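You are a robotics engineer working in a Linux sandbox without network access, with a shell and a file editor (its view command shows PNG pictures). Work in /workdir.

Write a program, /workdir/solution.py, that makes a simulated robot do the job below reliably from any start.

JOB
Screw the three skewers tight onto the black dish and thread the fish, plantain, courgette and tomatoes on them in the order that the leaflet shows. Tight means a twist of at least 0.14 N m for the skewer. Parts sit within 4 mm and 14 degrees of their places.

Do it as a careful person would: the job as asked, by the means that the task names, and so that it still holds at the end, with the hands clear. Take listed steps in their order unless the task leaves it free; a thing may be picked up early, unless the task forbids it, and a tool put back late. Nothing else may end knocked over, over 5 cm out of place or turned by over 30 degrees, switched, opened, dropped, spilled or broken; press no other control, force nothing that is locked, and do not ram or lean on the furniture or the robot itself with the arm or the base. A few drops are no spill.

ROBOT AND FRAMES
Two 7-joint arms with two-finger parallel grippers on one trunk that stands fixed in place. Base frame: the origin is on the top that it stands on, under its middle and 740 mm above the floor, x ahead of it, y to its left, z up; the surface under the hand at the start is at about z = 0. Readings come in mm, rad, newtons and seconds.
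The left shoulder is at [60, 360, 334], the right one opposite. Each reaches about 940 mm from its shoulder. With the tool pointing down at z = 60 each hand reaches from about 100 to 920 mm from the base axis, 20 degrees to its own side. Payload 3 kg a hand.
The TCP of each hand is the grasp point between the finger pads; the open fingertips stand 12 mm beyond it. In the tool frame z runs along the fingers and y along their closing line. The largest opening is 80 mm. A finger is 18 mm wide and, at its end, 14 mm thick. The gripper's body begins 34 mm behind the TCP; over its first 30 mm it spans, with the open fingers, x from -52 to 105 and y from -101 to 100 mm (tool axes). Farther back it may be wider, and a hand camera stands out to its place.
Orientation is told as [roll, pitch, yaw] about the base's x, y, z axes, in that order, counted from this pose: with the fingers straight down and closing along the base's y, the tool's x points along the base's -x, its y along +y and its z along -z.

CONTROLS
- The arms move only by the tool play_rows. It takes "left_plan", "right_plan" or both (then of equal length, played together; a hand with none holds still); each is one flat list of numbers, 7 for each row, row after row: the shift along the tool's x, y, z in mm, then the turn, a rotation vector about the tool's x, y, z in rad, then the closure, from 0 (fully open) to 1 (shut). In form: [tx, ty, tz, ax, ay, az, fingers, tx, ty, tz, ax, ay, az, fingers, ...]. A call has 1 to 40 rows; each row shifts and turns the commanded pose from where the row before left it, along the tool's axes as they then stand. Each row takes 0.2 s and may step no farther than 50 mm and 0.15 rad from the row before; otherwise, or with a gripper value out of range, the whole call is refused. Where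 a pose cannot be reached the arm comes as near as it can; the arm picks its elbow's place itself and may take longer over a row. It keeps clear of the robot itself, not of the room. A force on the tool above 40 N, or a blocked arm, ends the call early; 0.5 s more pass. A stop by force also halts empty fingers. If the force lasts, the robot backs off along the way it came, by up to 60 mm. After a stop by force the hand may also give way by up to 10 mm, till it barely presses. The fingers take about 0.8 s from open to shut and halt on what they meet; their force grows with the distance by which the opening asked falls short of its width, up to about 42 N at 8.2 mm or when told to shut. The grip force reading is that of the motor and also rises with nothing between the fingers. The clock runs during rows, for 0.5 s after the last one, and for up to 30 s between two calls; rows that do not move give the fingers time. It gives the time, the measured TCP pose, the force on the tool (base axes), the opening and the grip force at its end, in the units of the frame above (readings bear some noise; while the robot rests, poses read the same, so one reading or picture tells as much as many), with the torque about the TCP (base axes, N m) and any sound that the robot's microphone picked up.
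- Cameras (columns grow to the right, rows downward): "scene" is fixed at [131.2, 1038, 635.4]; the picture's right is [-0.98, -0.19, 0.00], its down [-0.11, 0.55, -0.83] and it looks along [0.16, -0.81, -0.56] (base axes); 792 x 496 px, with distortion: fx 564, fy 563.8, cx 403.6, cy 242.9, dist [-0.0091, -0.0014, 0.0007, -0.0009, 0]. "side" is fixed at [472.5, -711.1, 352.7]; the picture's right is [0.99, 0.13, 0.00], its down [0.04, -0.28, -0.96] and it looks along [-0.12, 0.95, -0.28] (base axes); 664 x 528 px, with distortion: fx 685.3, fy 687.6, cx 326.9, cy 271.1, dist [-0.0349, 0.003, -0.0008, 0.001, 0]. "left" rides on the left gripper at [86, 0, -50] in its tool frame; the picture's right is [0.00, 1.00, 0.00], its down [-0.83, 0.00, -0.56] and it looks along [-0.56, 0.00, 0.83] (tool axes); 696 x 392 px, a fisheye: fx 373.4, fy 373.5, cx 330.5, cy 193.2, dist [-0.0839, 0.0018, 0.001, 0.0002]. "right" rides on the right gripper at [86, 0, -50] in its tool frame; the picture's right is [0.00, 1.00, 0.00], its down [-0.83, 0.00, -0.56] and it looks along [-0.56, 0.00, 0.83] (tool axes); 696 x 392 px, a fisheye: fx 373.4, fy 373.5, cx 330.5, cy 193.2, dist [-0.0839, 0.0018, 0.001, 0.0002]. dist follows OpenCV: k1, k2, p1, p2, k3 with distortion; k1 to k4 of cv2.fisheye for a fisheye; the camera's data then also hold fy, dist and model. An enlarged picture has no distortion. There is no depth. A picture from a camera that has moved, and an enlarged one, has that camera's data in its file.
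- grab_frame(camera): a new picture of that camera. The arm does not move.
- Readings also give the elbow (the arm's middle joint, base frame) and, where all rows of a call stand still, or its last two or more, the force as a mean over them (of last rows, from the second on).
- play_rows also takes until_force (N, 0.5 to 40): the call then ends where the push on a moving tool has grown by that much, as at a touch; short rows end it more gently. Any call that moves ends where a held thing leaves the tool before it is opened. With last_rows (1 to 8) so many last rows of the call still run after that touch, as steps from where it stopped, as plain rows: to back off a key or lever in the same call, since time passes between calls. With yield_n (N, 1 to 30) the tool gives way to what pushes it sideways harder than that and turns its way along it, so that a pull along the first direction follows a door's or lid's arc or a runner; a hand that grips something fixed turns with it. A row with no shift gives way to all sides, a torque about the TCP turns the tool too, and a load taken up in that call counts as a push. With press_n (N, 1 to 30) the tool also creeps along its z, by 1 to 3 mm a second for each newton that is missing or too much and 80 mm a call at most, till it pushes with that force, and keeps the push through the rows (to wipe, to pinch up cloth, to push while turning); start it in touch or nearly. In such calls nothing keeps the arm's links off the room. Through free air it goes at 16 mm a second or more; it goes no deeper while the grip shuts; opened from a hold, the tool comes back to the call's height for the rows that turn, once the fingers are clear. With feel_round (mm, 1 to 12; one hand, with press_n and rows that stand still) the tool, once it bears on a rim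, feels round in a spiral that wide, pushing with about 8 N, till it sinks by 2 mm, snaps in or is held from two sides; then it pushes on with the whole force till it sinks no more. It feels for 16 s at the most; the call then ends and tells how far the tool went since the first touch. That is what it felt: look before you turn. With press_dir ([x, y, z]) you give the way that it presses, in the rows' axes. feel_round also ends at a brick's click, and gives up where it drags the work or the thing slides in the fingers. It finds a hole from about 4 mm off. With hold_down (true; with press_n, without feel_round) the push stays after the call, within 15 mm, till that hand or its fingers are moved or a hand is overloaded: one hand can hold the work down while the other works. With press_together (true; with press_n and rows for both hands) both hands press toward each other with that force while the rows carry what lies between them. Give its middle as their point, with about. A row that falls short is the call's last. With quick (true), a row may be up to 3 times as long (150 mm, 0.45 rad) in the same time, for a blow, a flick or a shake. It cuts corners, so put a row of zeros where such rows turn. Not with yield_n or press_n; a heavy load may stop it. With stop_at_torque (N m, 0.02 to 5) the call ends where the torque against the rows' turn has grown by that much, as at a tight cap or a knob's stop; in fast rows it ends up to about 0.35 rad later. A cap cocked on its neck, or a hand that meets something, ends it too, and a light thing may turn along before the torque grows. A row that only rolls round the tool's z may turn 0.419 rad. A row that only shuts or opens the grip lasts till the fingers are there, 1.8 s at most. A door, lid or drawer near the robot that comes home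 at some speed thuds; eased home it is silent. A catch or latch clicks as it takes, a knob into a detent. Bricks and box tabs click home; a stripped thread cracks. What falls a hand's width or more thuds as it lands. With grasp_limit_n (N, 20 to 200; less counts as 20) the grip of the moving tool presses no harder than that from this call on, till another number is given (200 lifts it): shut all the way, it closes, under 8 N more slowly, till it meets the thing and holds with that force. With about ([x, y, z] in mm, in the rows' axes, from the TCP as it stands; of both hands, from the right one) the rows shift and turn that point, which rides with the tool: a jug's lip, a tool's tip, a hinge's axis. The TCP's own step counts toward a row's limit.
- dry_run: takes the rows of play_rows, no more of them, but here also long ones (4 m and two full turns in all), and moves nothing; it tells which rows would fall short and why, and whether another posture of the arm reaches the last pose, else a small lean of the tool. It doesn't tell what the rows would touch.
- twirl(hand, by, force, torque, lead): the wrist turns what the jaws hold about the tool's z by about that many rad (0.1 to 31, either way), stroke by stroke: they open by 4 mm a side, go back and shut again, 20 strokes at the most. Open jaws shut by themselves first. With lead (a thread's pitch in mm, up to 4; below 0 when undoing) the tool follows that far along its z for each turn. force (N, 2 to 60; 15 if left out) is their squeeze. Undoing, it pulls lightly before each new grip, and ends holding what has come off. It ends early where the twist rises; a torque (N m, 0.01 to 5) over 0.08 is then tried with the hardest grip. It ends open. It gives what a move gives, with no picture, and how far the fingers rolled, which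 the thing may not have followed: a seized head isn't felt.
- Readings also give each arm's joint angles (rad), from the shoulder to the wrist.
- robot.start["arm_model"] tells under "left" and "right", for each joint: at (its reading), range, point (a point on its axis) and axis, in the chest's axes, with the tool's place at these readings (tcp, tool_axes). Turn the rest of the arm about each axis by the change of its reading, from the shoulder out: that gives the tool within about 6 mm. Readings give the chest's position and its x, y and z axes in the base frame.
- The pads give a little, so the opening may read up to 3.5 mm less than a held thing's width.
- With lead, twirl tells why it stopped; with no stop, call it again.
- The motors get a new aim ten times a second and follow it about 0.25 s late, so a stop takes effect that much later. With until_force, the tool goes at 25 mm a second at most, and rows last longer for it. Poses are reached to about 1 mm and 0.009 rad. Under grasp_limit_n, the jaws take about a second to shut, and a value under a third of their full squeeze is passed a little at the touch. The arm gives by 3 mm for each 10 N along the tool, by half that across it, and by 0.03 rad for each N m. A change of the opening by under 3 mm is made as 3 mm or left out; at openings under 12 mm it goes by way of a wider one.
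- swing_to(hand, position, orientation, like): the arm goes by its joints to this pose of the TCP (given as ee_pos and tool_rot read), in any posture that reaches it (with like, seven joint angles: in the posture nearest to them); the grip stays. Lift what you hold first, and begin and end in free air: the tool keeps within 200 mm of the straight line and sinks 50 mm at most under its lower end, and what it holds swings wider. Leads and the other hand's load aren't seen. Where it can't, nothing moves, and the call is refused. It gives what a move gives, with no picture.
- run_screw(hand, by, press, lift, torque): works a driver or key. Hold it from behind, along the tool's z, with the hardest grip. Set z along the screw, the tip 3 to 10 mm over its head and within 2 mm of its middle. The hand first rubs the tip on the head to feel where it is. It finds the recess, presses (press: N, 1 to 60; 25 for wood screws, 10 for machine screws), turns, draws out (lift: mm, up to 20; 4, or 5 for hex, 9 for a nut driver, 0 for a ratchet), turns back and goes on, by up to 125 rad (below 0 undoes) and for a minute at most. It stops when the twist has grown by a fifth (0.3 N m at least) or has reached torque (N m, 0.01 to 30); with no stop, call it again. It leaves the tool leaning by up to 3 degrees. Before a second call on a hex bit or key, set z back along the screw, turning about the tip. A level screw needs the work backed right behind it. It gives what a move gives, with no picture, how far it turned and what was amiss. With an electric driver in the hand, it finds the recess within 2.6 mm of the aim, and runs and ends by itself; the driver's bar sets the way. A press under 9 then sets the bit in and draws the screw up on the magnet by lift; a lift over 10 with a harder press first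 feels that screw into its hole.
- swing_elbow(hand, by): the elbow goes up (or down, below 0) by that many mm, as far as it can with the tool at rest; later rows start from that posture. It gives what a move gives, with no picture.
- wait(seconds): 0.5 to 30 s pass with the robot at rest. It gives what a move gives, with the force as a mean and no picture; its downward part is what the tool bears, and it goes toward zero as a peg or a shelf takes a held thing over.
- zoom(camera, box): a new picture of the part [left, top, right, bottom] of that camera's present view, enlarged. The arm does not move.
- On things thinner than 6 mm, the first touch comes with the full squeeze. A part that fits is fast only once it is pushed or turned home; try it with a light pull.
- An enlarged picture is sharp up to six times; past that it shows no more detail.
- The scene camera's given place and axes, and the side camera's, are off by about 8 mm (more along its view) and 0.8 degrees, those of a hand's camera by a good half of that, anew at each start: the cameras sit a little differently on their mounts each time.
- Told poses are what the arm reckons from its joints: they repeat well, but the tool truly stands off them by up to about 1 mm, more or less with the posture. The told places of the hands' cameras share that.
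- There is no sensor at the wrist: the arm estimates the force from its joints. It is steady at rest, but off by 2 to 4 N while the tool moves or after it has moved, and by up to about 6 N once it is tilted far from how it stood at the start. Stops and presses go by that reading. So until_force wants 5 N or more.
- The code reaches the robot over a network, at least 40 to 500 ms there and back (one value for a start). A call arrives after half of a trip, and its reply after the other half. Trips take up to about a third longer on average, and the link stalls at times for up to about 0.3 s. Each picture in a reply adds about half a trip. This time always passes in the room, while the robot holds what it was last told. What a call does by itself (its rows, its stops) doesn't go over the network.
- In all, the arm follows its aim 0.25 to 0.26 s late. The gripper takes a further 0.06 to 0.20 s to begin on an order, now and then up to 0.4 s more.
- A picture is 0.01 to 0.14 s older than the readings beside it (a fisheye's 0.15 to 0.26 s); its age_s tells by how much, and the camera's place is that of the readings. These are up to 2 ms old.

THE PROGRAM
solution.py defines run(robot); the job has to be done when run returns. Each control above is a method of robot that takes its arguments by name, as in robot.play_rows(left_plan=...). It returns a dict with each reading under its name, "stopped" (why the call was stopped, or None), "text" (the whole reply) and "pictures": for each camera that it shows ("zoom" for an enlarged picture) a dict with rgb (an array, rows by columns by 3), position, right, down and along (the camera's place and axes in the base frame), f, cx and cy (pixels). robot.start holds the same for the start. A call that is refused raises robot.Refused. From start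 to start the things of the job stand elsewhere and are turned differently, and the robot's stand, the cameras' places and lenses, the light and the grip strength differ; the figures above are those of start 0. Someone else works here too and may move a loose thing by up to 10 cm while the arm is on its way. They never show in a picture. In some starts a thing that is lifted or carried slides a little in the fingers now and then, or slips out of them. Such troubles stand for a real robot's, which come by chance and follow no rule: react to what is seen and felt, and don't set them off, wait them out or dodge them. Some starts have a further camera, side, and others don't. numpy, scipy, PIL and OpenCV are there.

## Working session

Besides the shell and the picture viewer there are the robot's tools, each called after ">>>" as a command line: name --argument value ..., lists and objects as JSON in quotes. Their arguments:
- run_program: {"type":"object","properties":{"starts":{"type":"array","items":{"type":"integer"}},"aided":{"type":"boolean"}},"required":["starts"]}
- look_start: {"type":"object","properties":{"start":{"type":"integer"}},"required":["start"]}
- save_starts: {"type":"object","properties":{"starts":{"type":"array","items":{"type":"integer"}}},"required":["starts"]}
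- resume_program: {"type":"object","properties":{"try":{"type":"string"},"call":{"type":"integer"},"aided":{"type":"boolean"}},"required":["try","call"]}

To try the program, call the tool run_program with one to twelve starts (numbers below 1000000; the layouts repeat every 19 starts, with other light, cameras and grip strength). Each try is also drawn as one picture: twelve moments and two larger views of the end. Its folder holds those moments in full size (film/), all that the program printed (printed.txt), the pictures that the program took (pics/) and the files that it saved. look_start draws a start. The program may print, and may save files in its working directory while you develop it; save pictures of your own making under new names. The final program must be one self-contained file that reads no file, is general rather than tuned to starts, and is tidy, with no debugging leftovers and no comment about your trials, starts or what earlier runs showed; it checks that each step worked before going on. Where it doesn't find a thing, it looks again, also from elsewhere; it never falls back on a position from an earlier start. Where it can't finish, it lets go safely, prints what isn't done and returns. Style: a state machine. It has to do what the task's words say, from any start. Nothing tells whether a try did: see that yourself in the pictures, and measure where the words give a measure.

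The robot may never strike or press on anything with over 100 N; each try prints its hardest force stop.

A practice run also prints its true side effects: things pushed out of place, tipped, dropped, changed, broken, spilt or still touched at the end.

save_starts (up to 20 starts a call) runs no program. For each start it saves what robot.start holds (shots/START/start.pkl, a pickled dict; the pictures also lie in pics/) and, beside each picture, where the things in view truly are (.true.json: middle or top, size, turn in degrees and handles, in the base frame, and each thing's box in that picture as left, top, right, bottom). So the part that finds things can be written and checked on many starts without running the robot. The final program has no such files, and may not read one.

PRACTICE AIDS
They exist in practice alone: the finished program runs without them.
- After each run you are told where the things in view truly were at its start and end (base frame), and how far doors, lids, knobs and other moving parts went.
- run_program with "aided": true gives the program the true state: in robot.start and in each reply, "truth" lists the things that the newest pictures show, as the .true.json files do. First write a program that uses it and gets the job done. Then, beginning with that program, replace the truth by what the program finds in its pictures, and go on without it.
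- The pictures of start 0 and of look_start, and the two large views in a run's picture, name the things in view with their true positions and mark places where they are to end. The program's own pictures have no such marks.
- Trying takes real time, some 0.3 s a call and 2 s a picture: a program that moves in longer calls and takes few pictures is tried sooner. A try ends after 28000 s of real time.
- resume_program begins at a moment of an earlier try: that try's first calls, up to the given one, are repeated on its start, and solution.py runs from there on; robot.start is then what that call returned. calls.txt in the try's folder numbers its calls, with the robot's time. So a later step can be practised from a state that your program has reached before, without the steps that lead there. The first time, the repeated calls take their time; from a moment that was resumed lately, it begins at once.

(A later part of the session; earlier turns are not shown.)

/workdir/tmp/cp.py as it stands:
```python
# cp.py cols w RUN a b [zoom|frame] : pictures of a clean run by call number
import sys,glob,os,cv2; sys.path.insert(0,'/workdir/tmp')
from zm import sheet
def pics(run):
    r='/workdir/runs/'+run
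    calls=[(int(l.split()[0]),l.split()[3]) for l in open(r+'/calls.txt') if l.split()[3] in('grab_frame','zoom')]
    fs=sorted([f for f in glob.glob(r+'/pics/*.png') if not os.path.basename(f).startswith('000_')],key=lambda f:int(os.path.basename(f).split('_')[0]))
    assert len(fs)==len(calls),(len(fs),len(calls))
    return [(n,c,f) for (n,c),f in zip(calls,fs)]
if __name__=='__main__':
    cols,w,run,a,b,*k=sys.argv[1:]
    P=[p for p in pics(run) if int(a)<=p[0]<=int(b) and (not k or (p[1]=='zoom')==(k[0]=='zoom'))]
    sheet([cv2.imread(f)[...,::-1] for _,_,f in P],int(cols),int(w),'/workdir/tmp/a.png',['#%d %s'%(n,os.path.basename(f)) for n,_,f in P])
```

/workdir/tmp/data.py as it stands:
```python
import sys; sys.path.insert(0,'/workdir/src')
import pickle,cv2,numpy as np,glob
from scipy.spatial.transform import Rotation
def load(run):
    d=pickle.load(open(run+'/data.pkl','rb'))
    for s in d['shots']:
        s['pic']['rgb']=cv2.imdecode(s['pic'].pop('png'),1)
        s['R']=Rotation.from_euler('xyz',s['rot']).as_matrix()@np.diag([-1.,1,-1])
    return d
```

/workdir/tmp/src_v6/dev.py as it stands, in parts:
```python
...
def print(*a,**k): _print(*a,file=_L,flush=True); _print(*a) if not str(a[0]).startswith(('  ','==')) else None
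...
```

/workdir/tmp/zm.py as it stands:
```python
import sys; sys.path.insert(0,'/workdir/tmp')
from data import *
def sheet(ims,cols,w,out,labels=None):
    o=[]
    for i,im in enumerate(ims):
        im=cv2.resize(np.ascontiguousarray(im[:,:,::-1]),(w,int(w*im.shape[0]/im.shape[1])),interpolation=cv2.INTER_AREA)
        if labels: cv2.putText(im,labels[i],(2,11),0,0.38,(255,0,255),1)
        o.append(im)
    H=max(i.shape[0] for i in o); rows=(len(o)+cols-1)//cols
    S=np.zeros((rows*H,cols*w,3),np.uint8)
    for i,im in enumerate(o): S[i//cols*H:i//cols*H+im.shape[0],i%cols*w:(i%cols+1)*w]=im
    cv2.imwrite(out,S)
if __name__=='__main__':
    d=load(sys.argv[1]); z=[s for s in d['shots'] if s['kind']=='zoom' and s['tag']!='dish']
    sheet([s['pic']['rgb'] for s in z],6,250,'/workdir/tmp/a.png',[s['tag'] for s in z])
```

View /workdir/tmp/a.png

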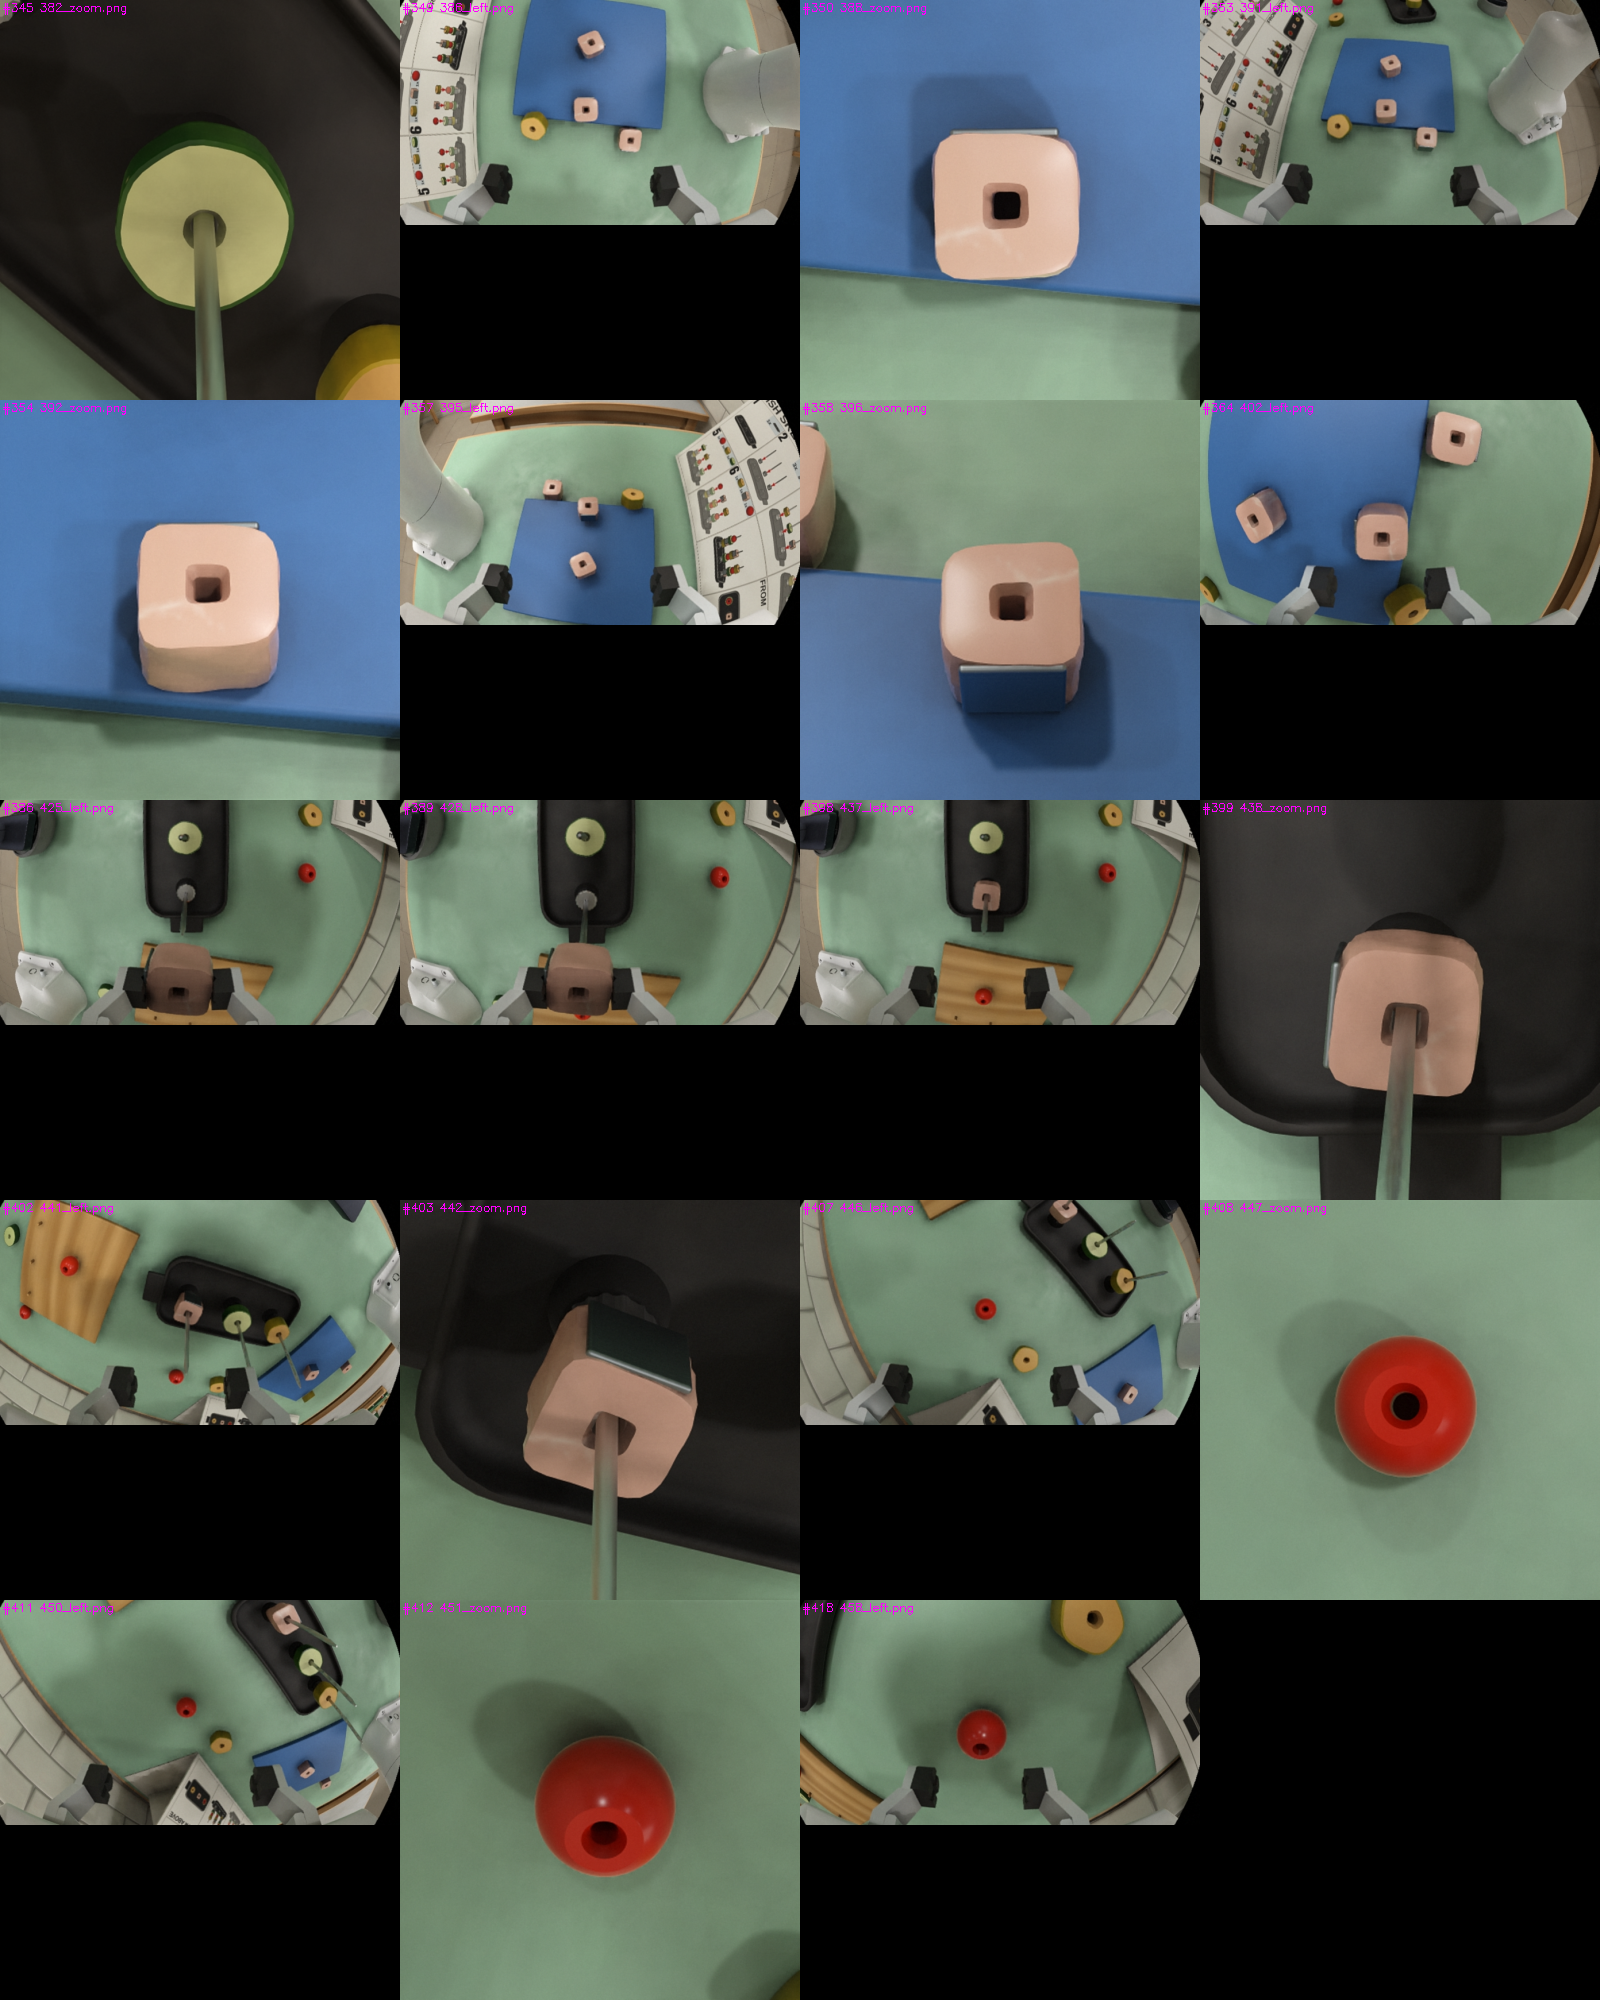

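```bash
cd /workdir && sed -n 740,812p runs/097_start202/calls.txt | awk '{printf "%s:%s ",$1,$4}'; python tmp/cp.py 4 330 097_start202 742 806
```

```text
740:play_rows 741:swing_to 742:wait 743:grab_frame 744:zoom 745:swing_to 746:wait 747:grab_frame 748:zoom 749:play_rows 750:swing_to 751:dry_run 752:play_rows 753:wait 754:grab_frame 755:play_rows 756:play_rows 757:play_rows 758:play_rows 759:play_rows 760:play_rows 761:play_rows 762:play_rows 763:play_rows 764:play_rows 765:play_rows 766:play_rows 767:play_rows 768:play_rows 769:play_rows 770:play_rows 771:play_rows 772:play_rows 773:play_rows 774:play_rows 775:play_rows 776:play_rows 777:play_rows 778:play_rows 779:play_rows 780:play_rows 781:play_rows 782:wait 783:grab_frame 784:play_rows 785:play_rows 786:play_rows 787:play_rows 788:swing_to 789:wait 790:grab_frame 791:zoom 792:swing_to 793:wait 794:grab_frame 795:zoom 796:swing_to 797:wait 798:grab_frame 799:zoom 800:wait 801:swing_to 802:wait 803:grab_frame 804:swing_to 805:wait 806:grab_frame 807:swing_to 808:wait 809:grab_frame 810:swing_to 811:wait 812:grab_frame 
```

View /workdir/tmp/a.png

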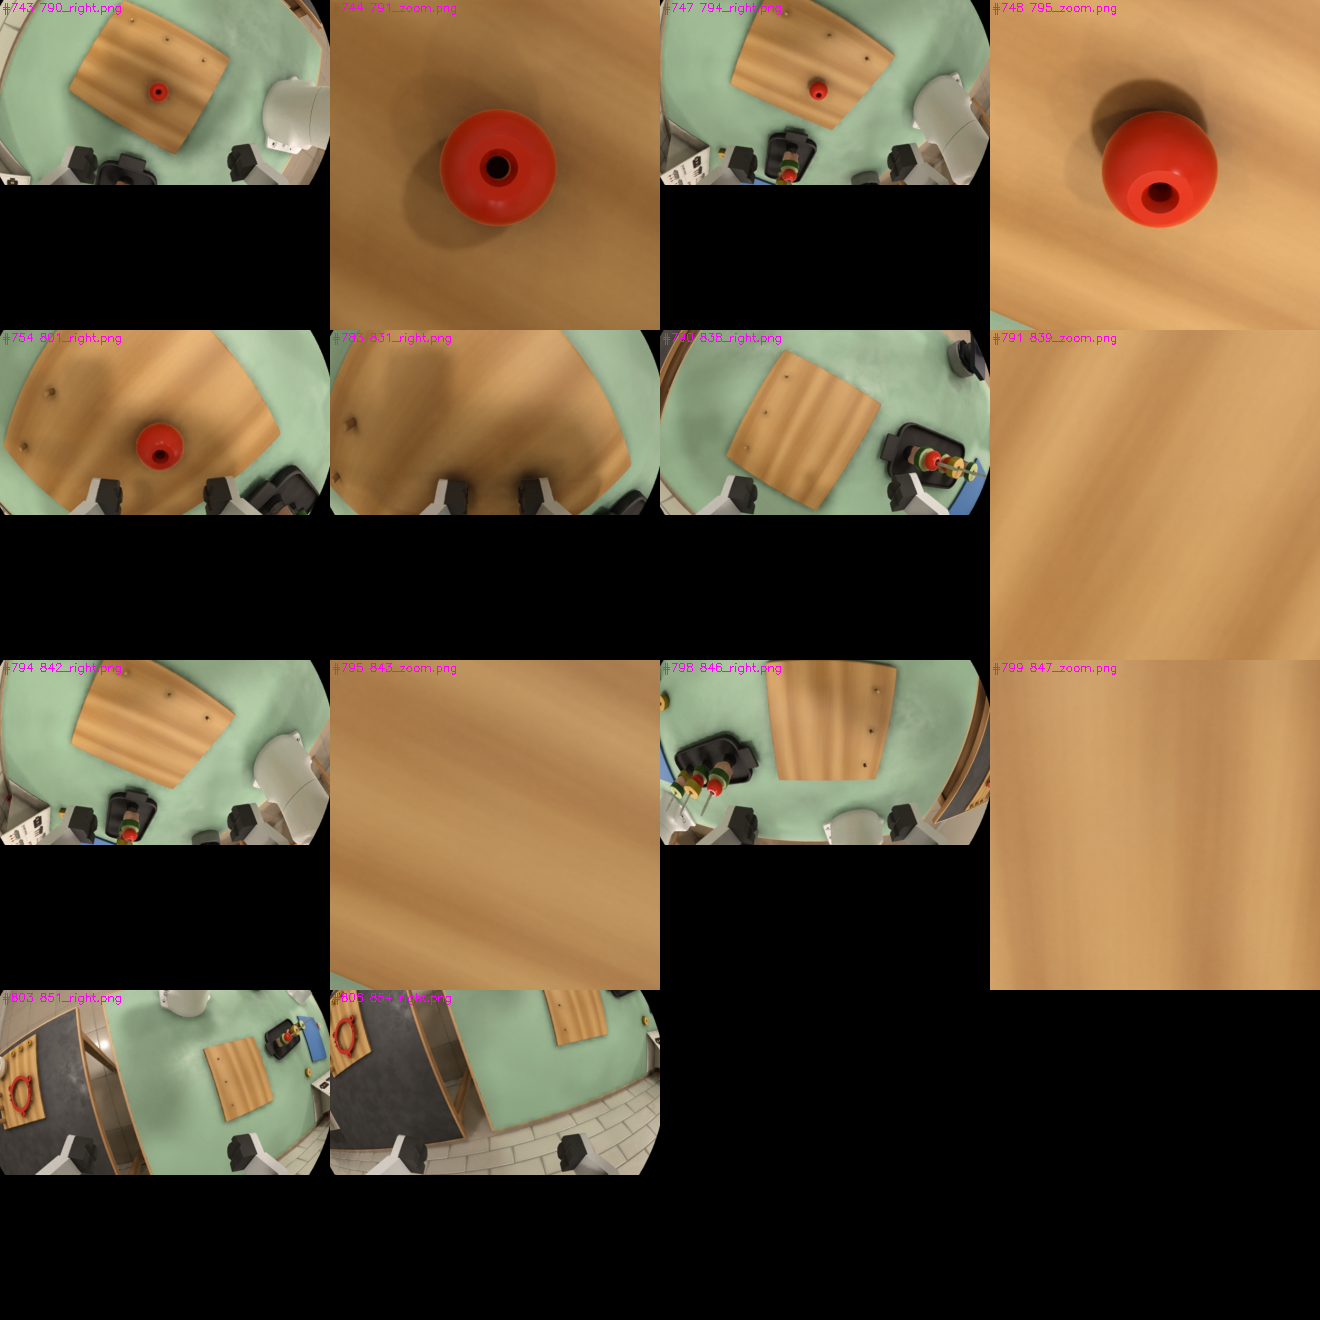

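```bash
cd /workdir && python tmp/cp.py 4 330 097_start207 1040 1110 && cat > tmp/probe.py <<'EOF'
def run(robot):
    s=robot.start
    for h in ('left','right'): print(h,s[h+'_ee_pos'],s[h+'_tool_rot'],s[h+'_opening'],s[h+'_gripper_force'],s[h+'_force'],s['time'],s['stopped'])
EOF
cp tmp/probe.py solution.py
```

```text
(no output)
```

>>> resume_program --try "097_start202" --call 758

```text
start 202: the program ran to its end; ended at 1190 s after 0 calls; force stops 0; side effects: none; picture: runs/098_start202/film.png
truly, at the start (base frame, mm): skewer dish middle [287.0, -2.0, 15.0], turned -77.0 degrees; plantain slice middle [470.0, 111.0, 11.0], turned -82.0 degrees; fish chunk middle [328.0, 293.0, 25.0], turned -65.0 degrees; courgette slice middle [345.0, -426.0, 9.0], turned 96.0 degrees; cherry tomato middle [507.0, -357.0, 14.0], turned 25.0 degrees; courgette slice middle [189.0, -308.0, 9.0], turned 97.0 degrees; cherry tomato middle [337.0, -252.0, 26.0], turned -37.0 degrees; plantain slice middle [416.0, 415.0, 18.0], turned 122.0 degrees; fish chunk middle [270.0, 436.0, 13.0], turned 173.0 degrees; fish chunk middle [336.0, 390.0, 25.0], turned 1.0 degrees; courgette slice middle [489.0, -281.0, 21.0], turned -142.0 degrees; cherry tomato middle [485.0, 13.0, 14.0], turned -54.0 degrees; plantain slice middle [498.0, -68.0, 11.0], turned -45.0 degrees; skewer middle [295.0, -342.0, 85.0], turned -91.0 degrees; skewer middle [370.0, -343.0, 85.0], turned -91.0 degrees; skewer middle [445.0, -343.0, 85.0], turned -91.0 degrees
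truly, at the end (base frame, mm): skewer dish middle [288.0, 0.0, 15.0], turned -77.0 degrees; plantain slice middle [466.0, 109.0, 11.0], turned -72.0 degrees; fish chunk middle [268.0, 84.0, 70.0], turned -77.0 degrees; courgette slice middle [303.0, -62.0, 70.0], turned 140.0 degrees; cherry tomato middle [301.0, -61.0, 92.0], turned 81.0 degrees; courgette slice middle [269.0, 86.0, 91.0], turned -87.0 degrees; cherry tomato middle [729.0, 252.0, 15.0], turned -14.0 degrees; plantain slice middle [286.0, 11.0, 92.0], turned -153.0 degrees; fish chunk middle [270.0, 436.0, 13.0], turned 173.0 degrees; fish chunk middle [303.0, -62.0, 49.0], turned -84.0 degrees; courgette slice middle [285.0, 12.0, 45.0], turned -67.0 degrees; cherry tomato middle [285.0, 11.0, 67.0], turned -72.0 degrees; plantain slice middle [269.0, 84.0, 47.0], turned -3.0 degrees; skewer middle [302.0, -61.0, 91.0], turned -93.0 degrees; skewer middle [269.0, 85.0, 91.0], turned 87.0 degrees; skewer middle [286.0, 12.0, 91.0], turned -66.0 degrees
left [190.1, 830.3, 400.0] [-0.002, 0.201, 1.3] 79.7 0.0 [-0.3, 1.6, 1.3] 1190.1 None
right [336.8, -251.9, 27.8] [0.002, 0.262, 0.78] 34.9 0.0 [2.0, -2.0, -3.3] 1190.1 None
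```

```bash
cd /workdir && cp tmp/clean_v7.py solution.py
```

```text
(no output)
```

View /workdir/tmp/a.png

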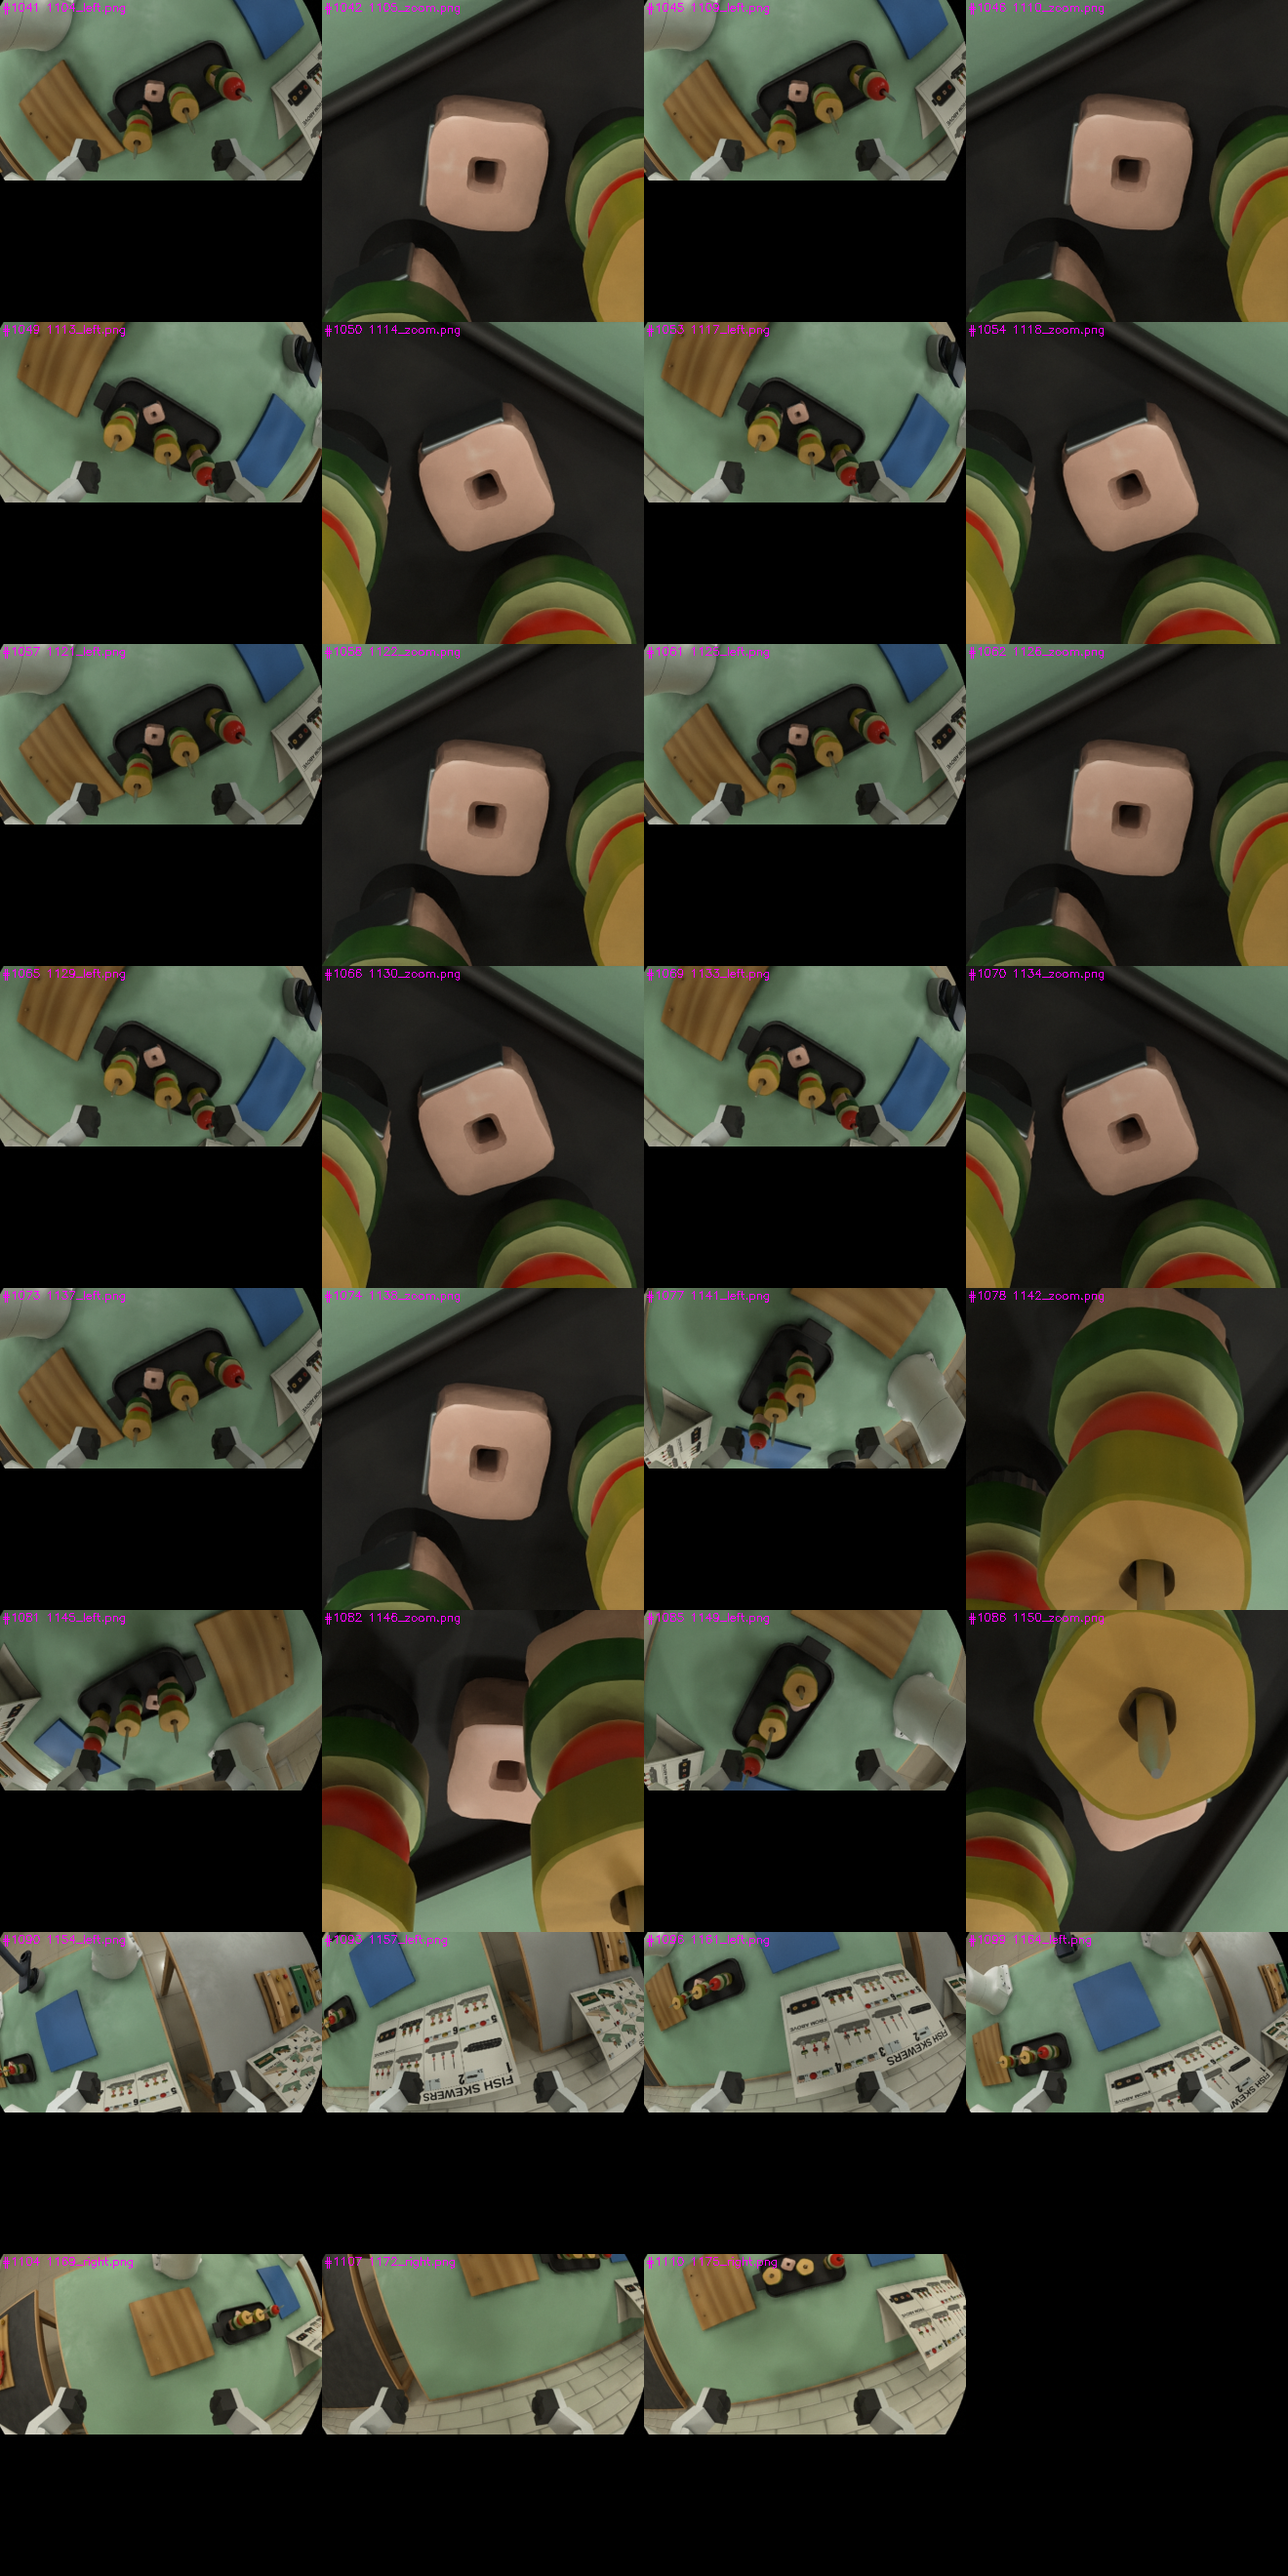

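```bash
cd /workdir && sed -n 905,950p runs/097_start207/calls.txt | awk '{printf "%s:%s(%s) ",$1,$4,$2}'; python tmp/cp.py 3 440 097_start207 908 944; echo;  sed -n 750,760p runs/097_start202/calls.txt
```

```text
905:play_rows(1633.8) 906:swing_to(1636.9) 907:dry_run(1637.2) 908:play_rows(1639.2) 909:wait(1640.5) 910:grab_frame(1640.8) 911:play_rows(1643.8) 912:play_rows(1645.2) 913:play_rows(1646.8) 914:play_rows(1648.2) 915:play_rows(1650.0) 916:play_rows(1651.4) 917:play_rows(1653.0) 918:play_rows(1654.6) 919:play_rows(1656.2) 920:play_rows(1657.8) 921:play_rows(1659.8) 922:play_rows(1661.4) 923:play_rows(1663.0) 924:play_rows(1665.0) 925:swing_to(1667.2) 926:dry_run(1667.5) 927:wait(1668.8) 928:grab_frame(1669.1) 929:play_rows(1671.3) 930:wait(1672.6) 931:grab_frame(1672.9) 932:play_rows(1674.3) 933:wait(1675.6) 934:grab_frame(1675.9) 935:play_rows(1677.1) 936:play_rows(1681.1) 937:wait(1682.4) 938:grab_frame(1682.7) 939:play_rows(1686.1) 940:play_rows(1687.3) 941:play_rows(1689.2) 942:play_rows(1690.5) 943:wait(1691.8) 944:grab_frame(1692.1) 945:zoom(1692.6) 946:play_rows(1694.2) 947:swing_to(1696.4) 948:wait(1697.8) 949:grab_frame(1698.1) 950:zoom(1698.6) 
750 1180.7 s swing_to
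751 1180.8 s dry_run
752 1182.4 s play_rows
753 1183.5 s wait
754 1183.6 s grab_frame
755 1186.0 s play_rows
756 1187.2 s play_rows
757 1188.5 s play_rows
758 1190.1 s play_rows
759 1191.5 s play_rows
760 1192.9 s play_rows
```

View /workdir/tmp/a.png

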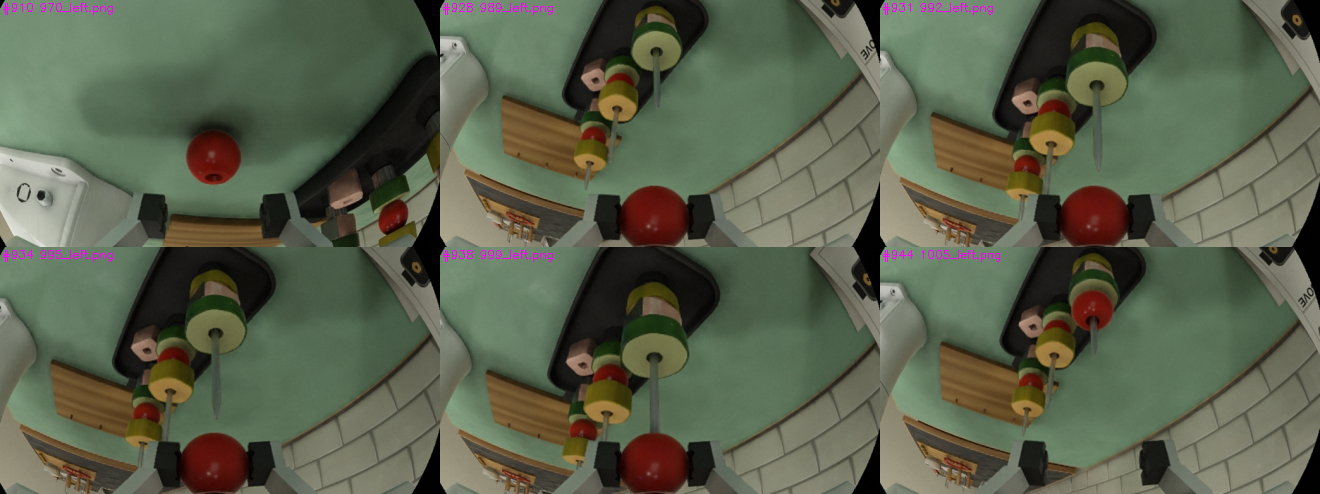

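```bash
cd /workdir && sed -n 540,680p runs/097_start207/calls.txt | awk '{printf "%s:%s ",$1,substr($4,1,4)}'; python - <<'EOF'
import sys,os,cv2; sys.path.insert(0,'tmp')
from cp import pics
from zm import sheet
P=[p for p in pics('097_start207') if 520<=p[0]<=672 and p[1]!='zoom']
print(len(P))
sheet([cv2.imread(f)[...,::-1] for _,_,f in P],5,300,'/workdir/tmp/a.png',['#%d'%n for n,_,f in P])
im=cv2.imread('tmp/a.png'); rows=[im[i:i+170] for i in range(0,im.shape[0],300)] if im.shape[0]%300==0 and im.shape[0]//300==-(-len(P)//5) else [im]
import numpy as np; cv2.imwrite('tmp/a.png',np.vstack(rows))
EOF
```

```text
540:play 541:play 542:play 543:play 544:play 545:play 546:play 547:swin 548:dry_ 549:wait 550:grab 551:play 552:wait 553:grab 554:play 555:play 556:play 557:play 558:play 559:play 560:play 561:wait 562:grab 563:zoom 564:swin 565:wait 566:grab 567:zoom 568:play 569:swin 570:wait 571:grab 572:zoom 573:swin 574:wait 575:grab 576:zoom 577:play 578:swin 579:dry_ 580:play 581:wait 582:grab 583:play 584:play 585:play 586:play 587:play 588:play 589:play 590:play 591:play 592:play 593:play 594:play 595:play 596:play 597:play 598:play 599:swin 600:dry_ 601:wait 602:grab 603:play 604:wait 605:grab 606:play 607:play 608:play 609:play 610:wait 611:grab 612:play 613:play 614:play 615:play 616:wait 617:grab 618:zoom 619:swin 620:wait 621:grab 622:zoom 623:play 624:swin 625:dry_ 626:wait 627:grab 628:play 629:play 630:play 631:play 632:play 633:play 634:play 635:play 636:play 637:play 638:play 639:play 640:play 641:play 642:play 643:play 644:play 645:play 646:play 647:play 648:play 649:play 650:play 651:play 652:wait 653:grab 654:zoom 655:swin 656:wait 657:grab 658:zoom 659:play 660:swin 661:wait 662:grab 663:zoom 664:swin 665:wait 666:grab 667:zoom 668:play 669:swin 670:dry_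 671:play 672:wait 673:grab 674:play 675:play 676:play 677:play 678:play 679:play 680:play 19
```

View /workdir/tmp/a.png

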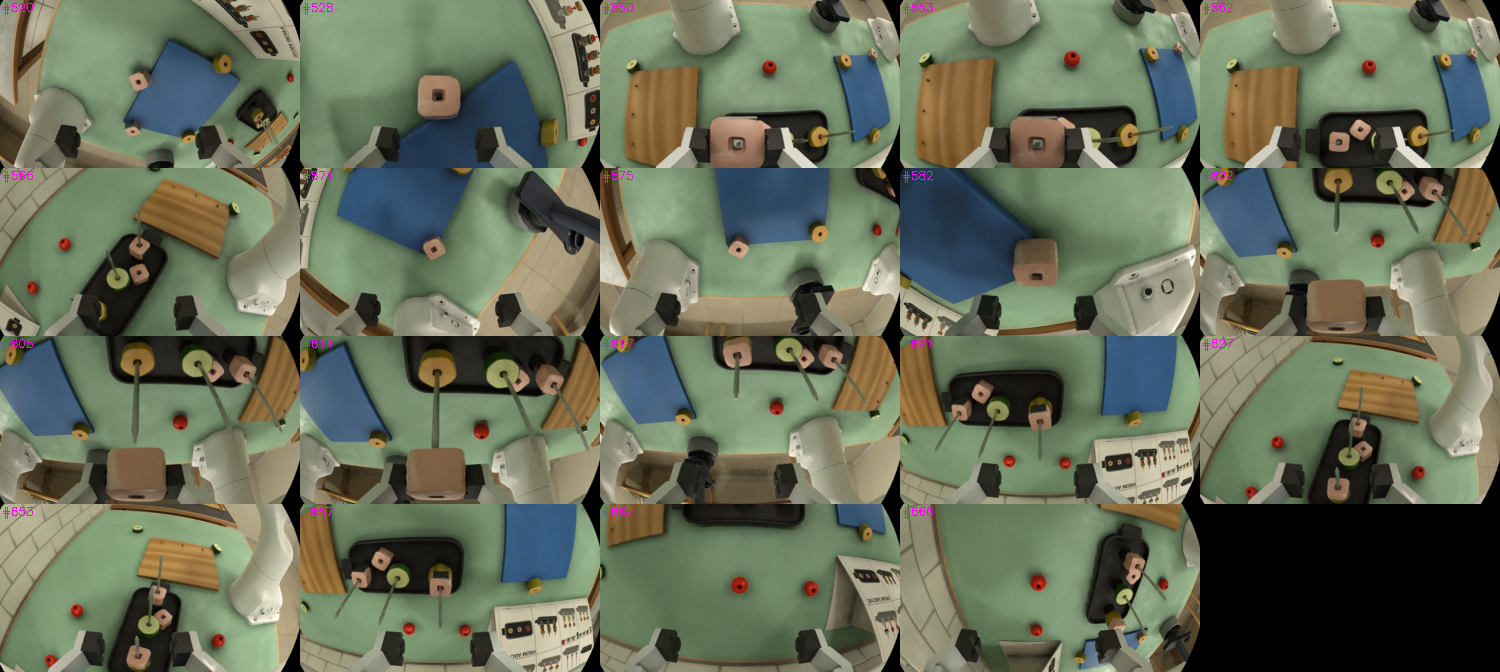

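```bash
cd /workdir && sed -n 426,475p runs/097_start207/calls.txt | awk '{printf "%s:%s(%s) ",$1,substr($4,1,4),$2}'; python tmp/cp.py 3 500 097_start207 424 466; python - <<'EOF'
import cv2,numpy as np
im=cv2.imread('tmp/a.png'); keep=im.max(axis=(1,2))>0; cv2.imwrite('tmp/a.png',im[keep])
EOF
```

```text
426:wait(912.1) 427:grab(912.5) 428:play(913.7) 429:play(914.7) 430:play(915.8) 431:play(919.1) 432:play(920.1) 433:play(921.1) 434:play(924.2) 435:play(925.2) 436:play(926.2) 437:play(929.6) 438:play(930.6) 439:play(931.6) 440:play(932.6) 441:play(933.6) 442:play(937.6) 443:wait(939.0) 444:grab(939.3) 445:wait(940.8) 446:grab(941.1) 447:play(942.5) 448:play(943.7) 449:play(944.7) 450:wait(946.0) 451:grab(946.3) 452:zoom(946.8) 453:swin(948.8) 454:wait(950.1) 455:grab(950.5) 456:zoom(950.9) 457:swin(953.6) 458:wait(954.9) 459:grab(955.2) 460:zoom(955.7) 461:play(957.3) 462:swin(960.8) 463:swin(963.2) 464:wait(964.5) 465:grab(964.9) 466:swin(966.8) 467:wait(968.2) 468:grab(968.5) 469:swin(970.9) 470:wait(972.2) 471:grab(972.5) 472:swin(974.3) 473:wait(975.6) 474:grab(975.9) 475:swin(979.5) 
```

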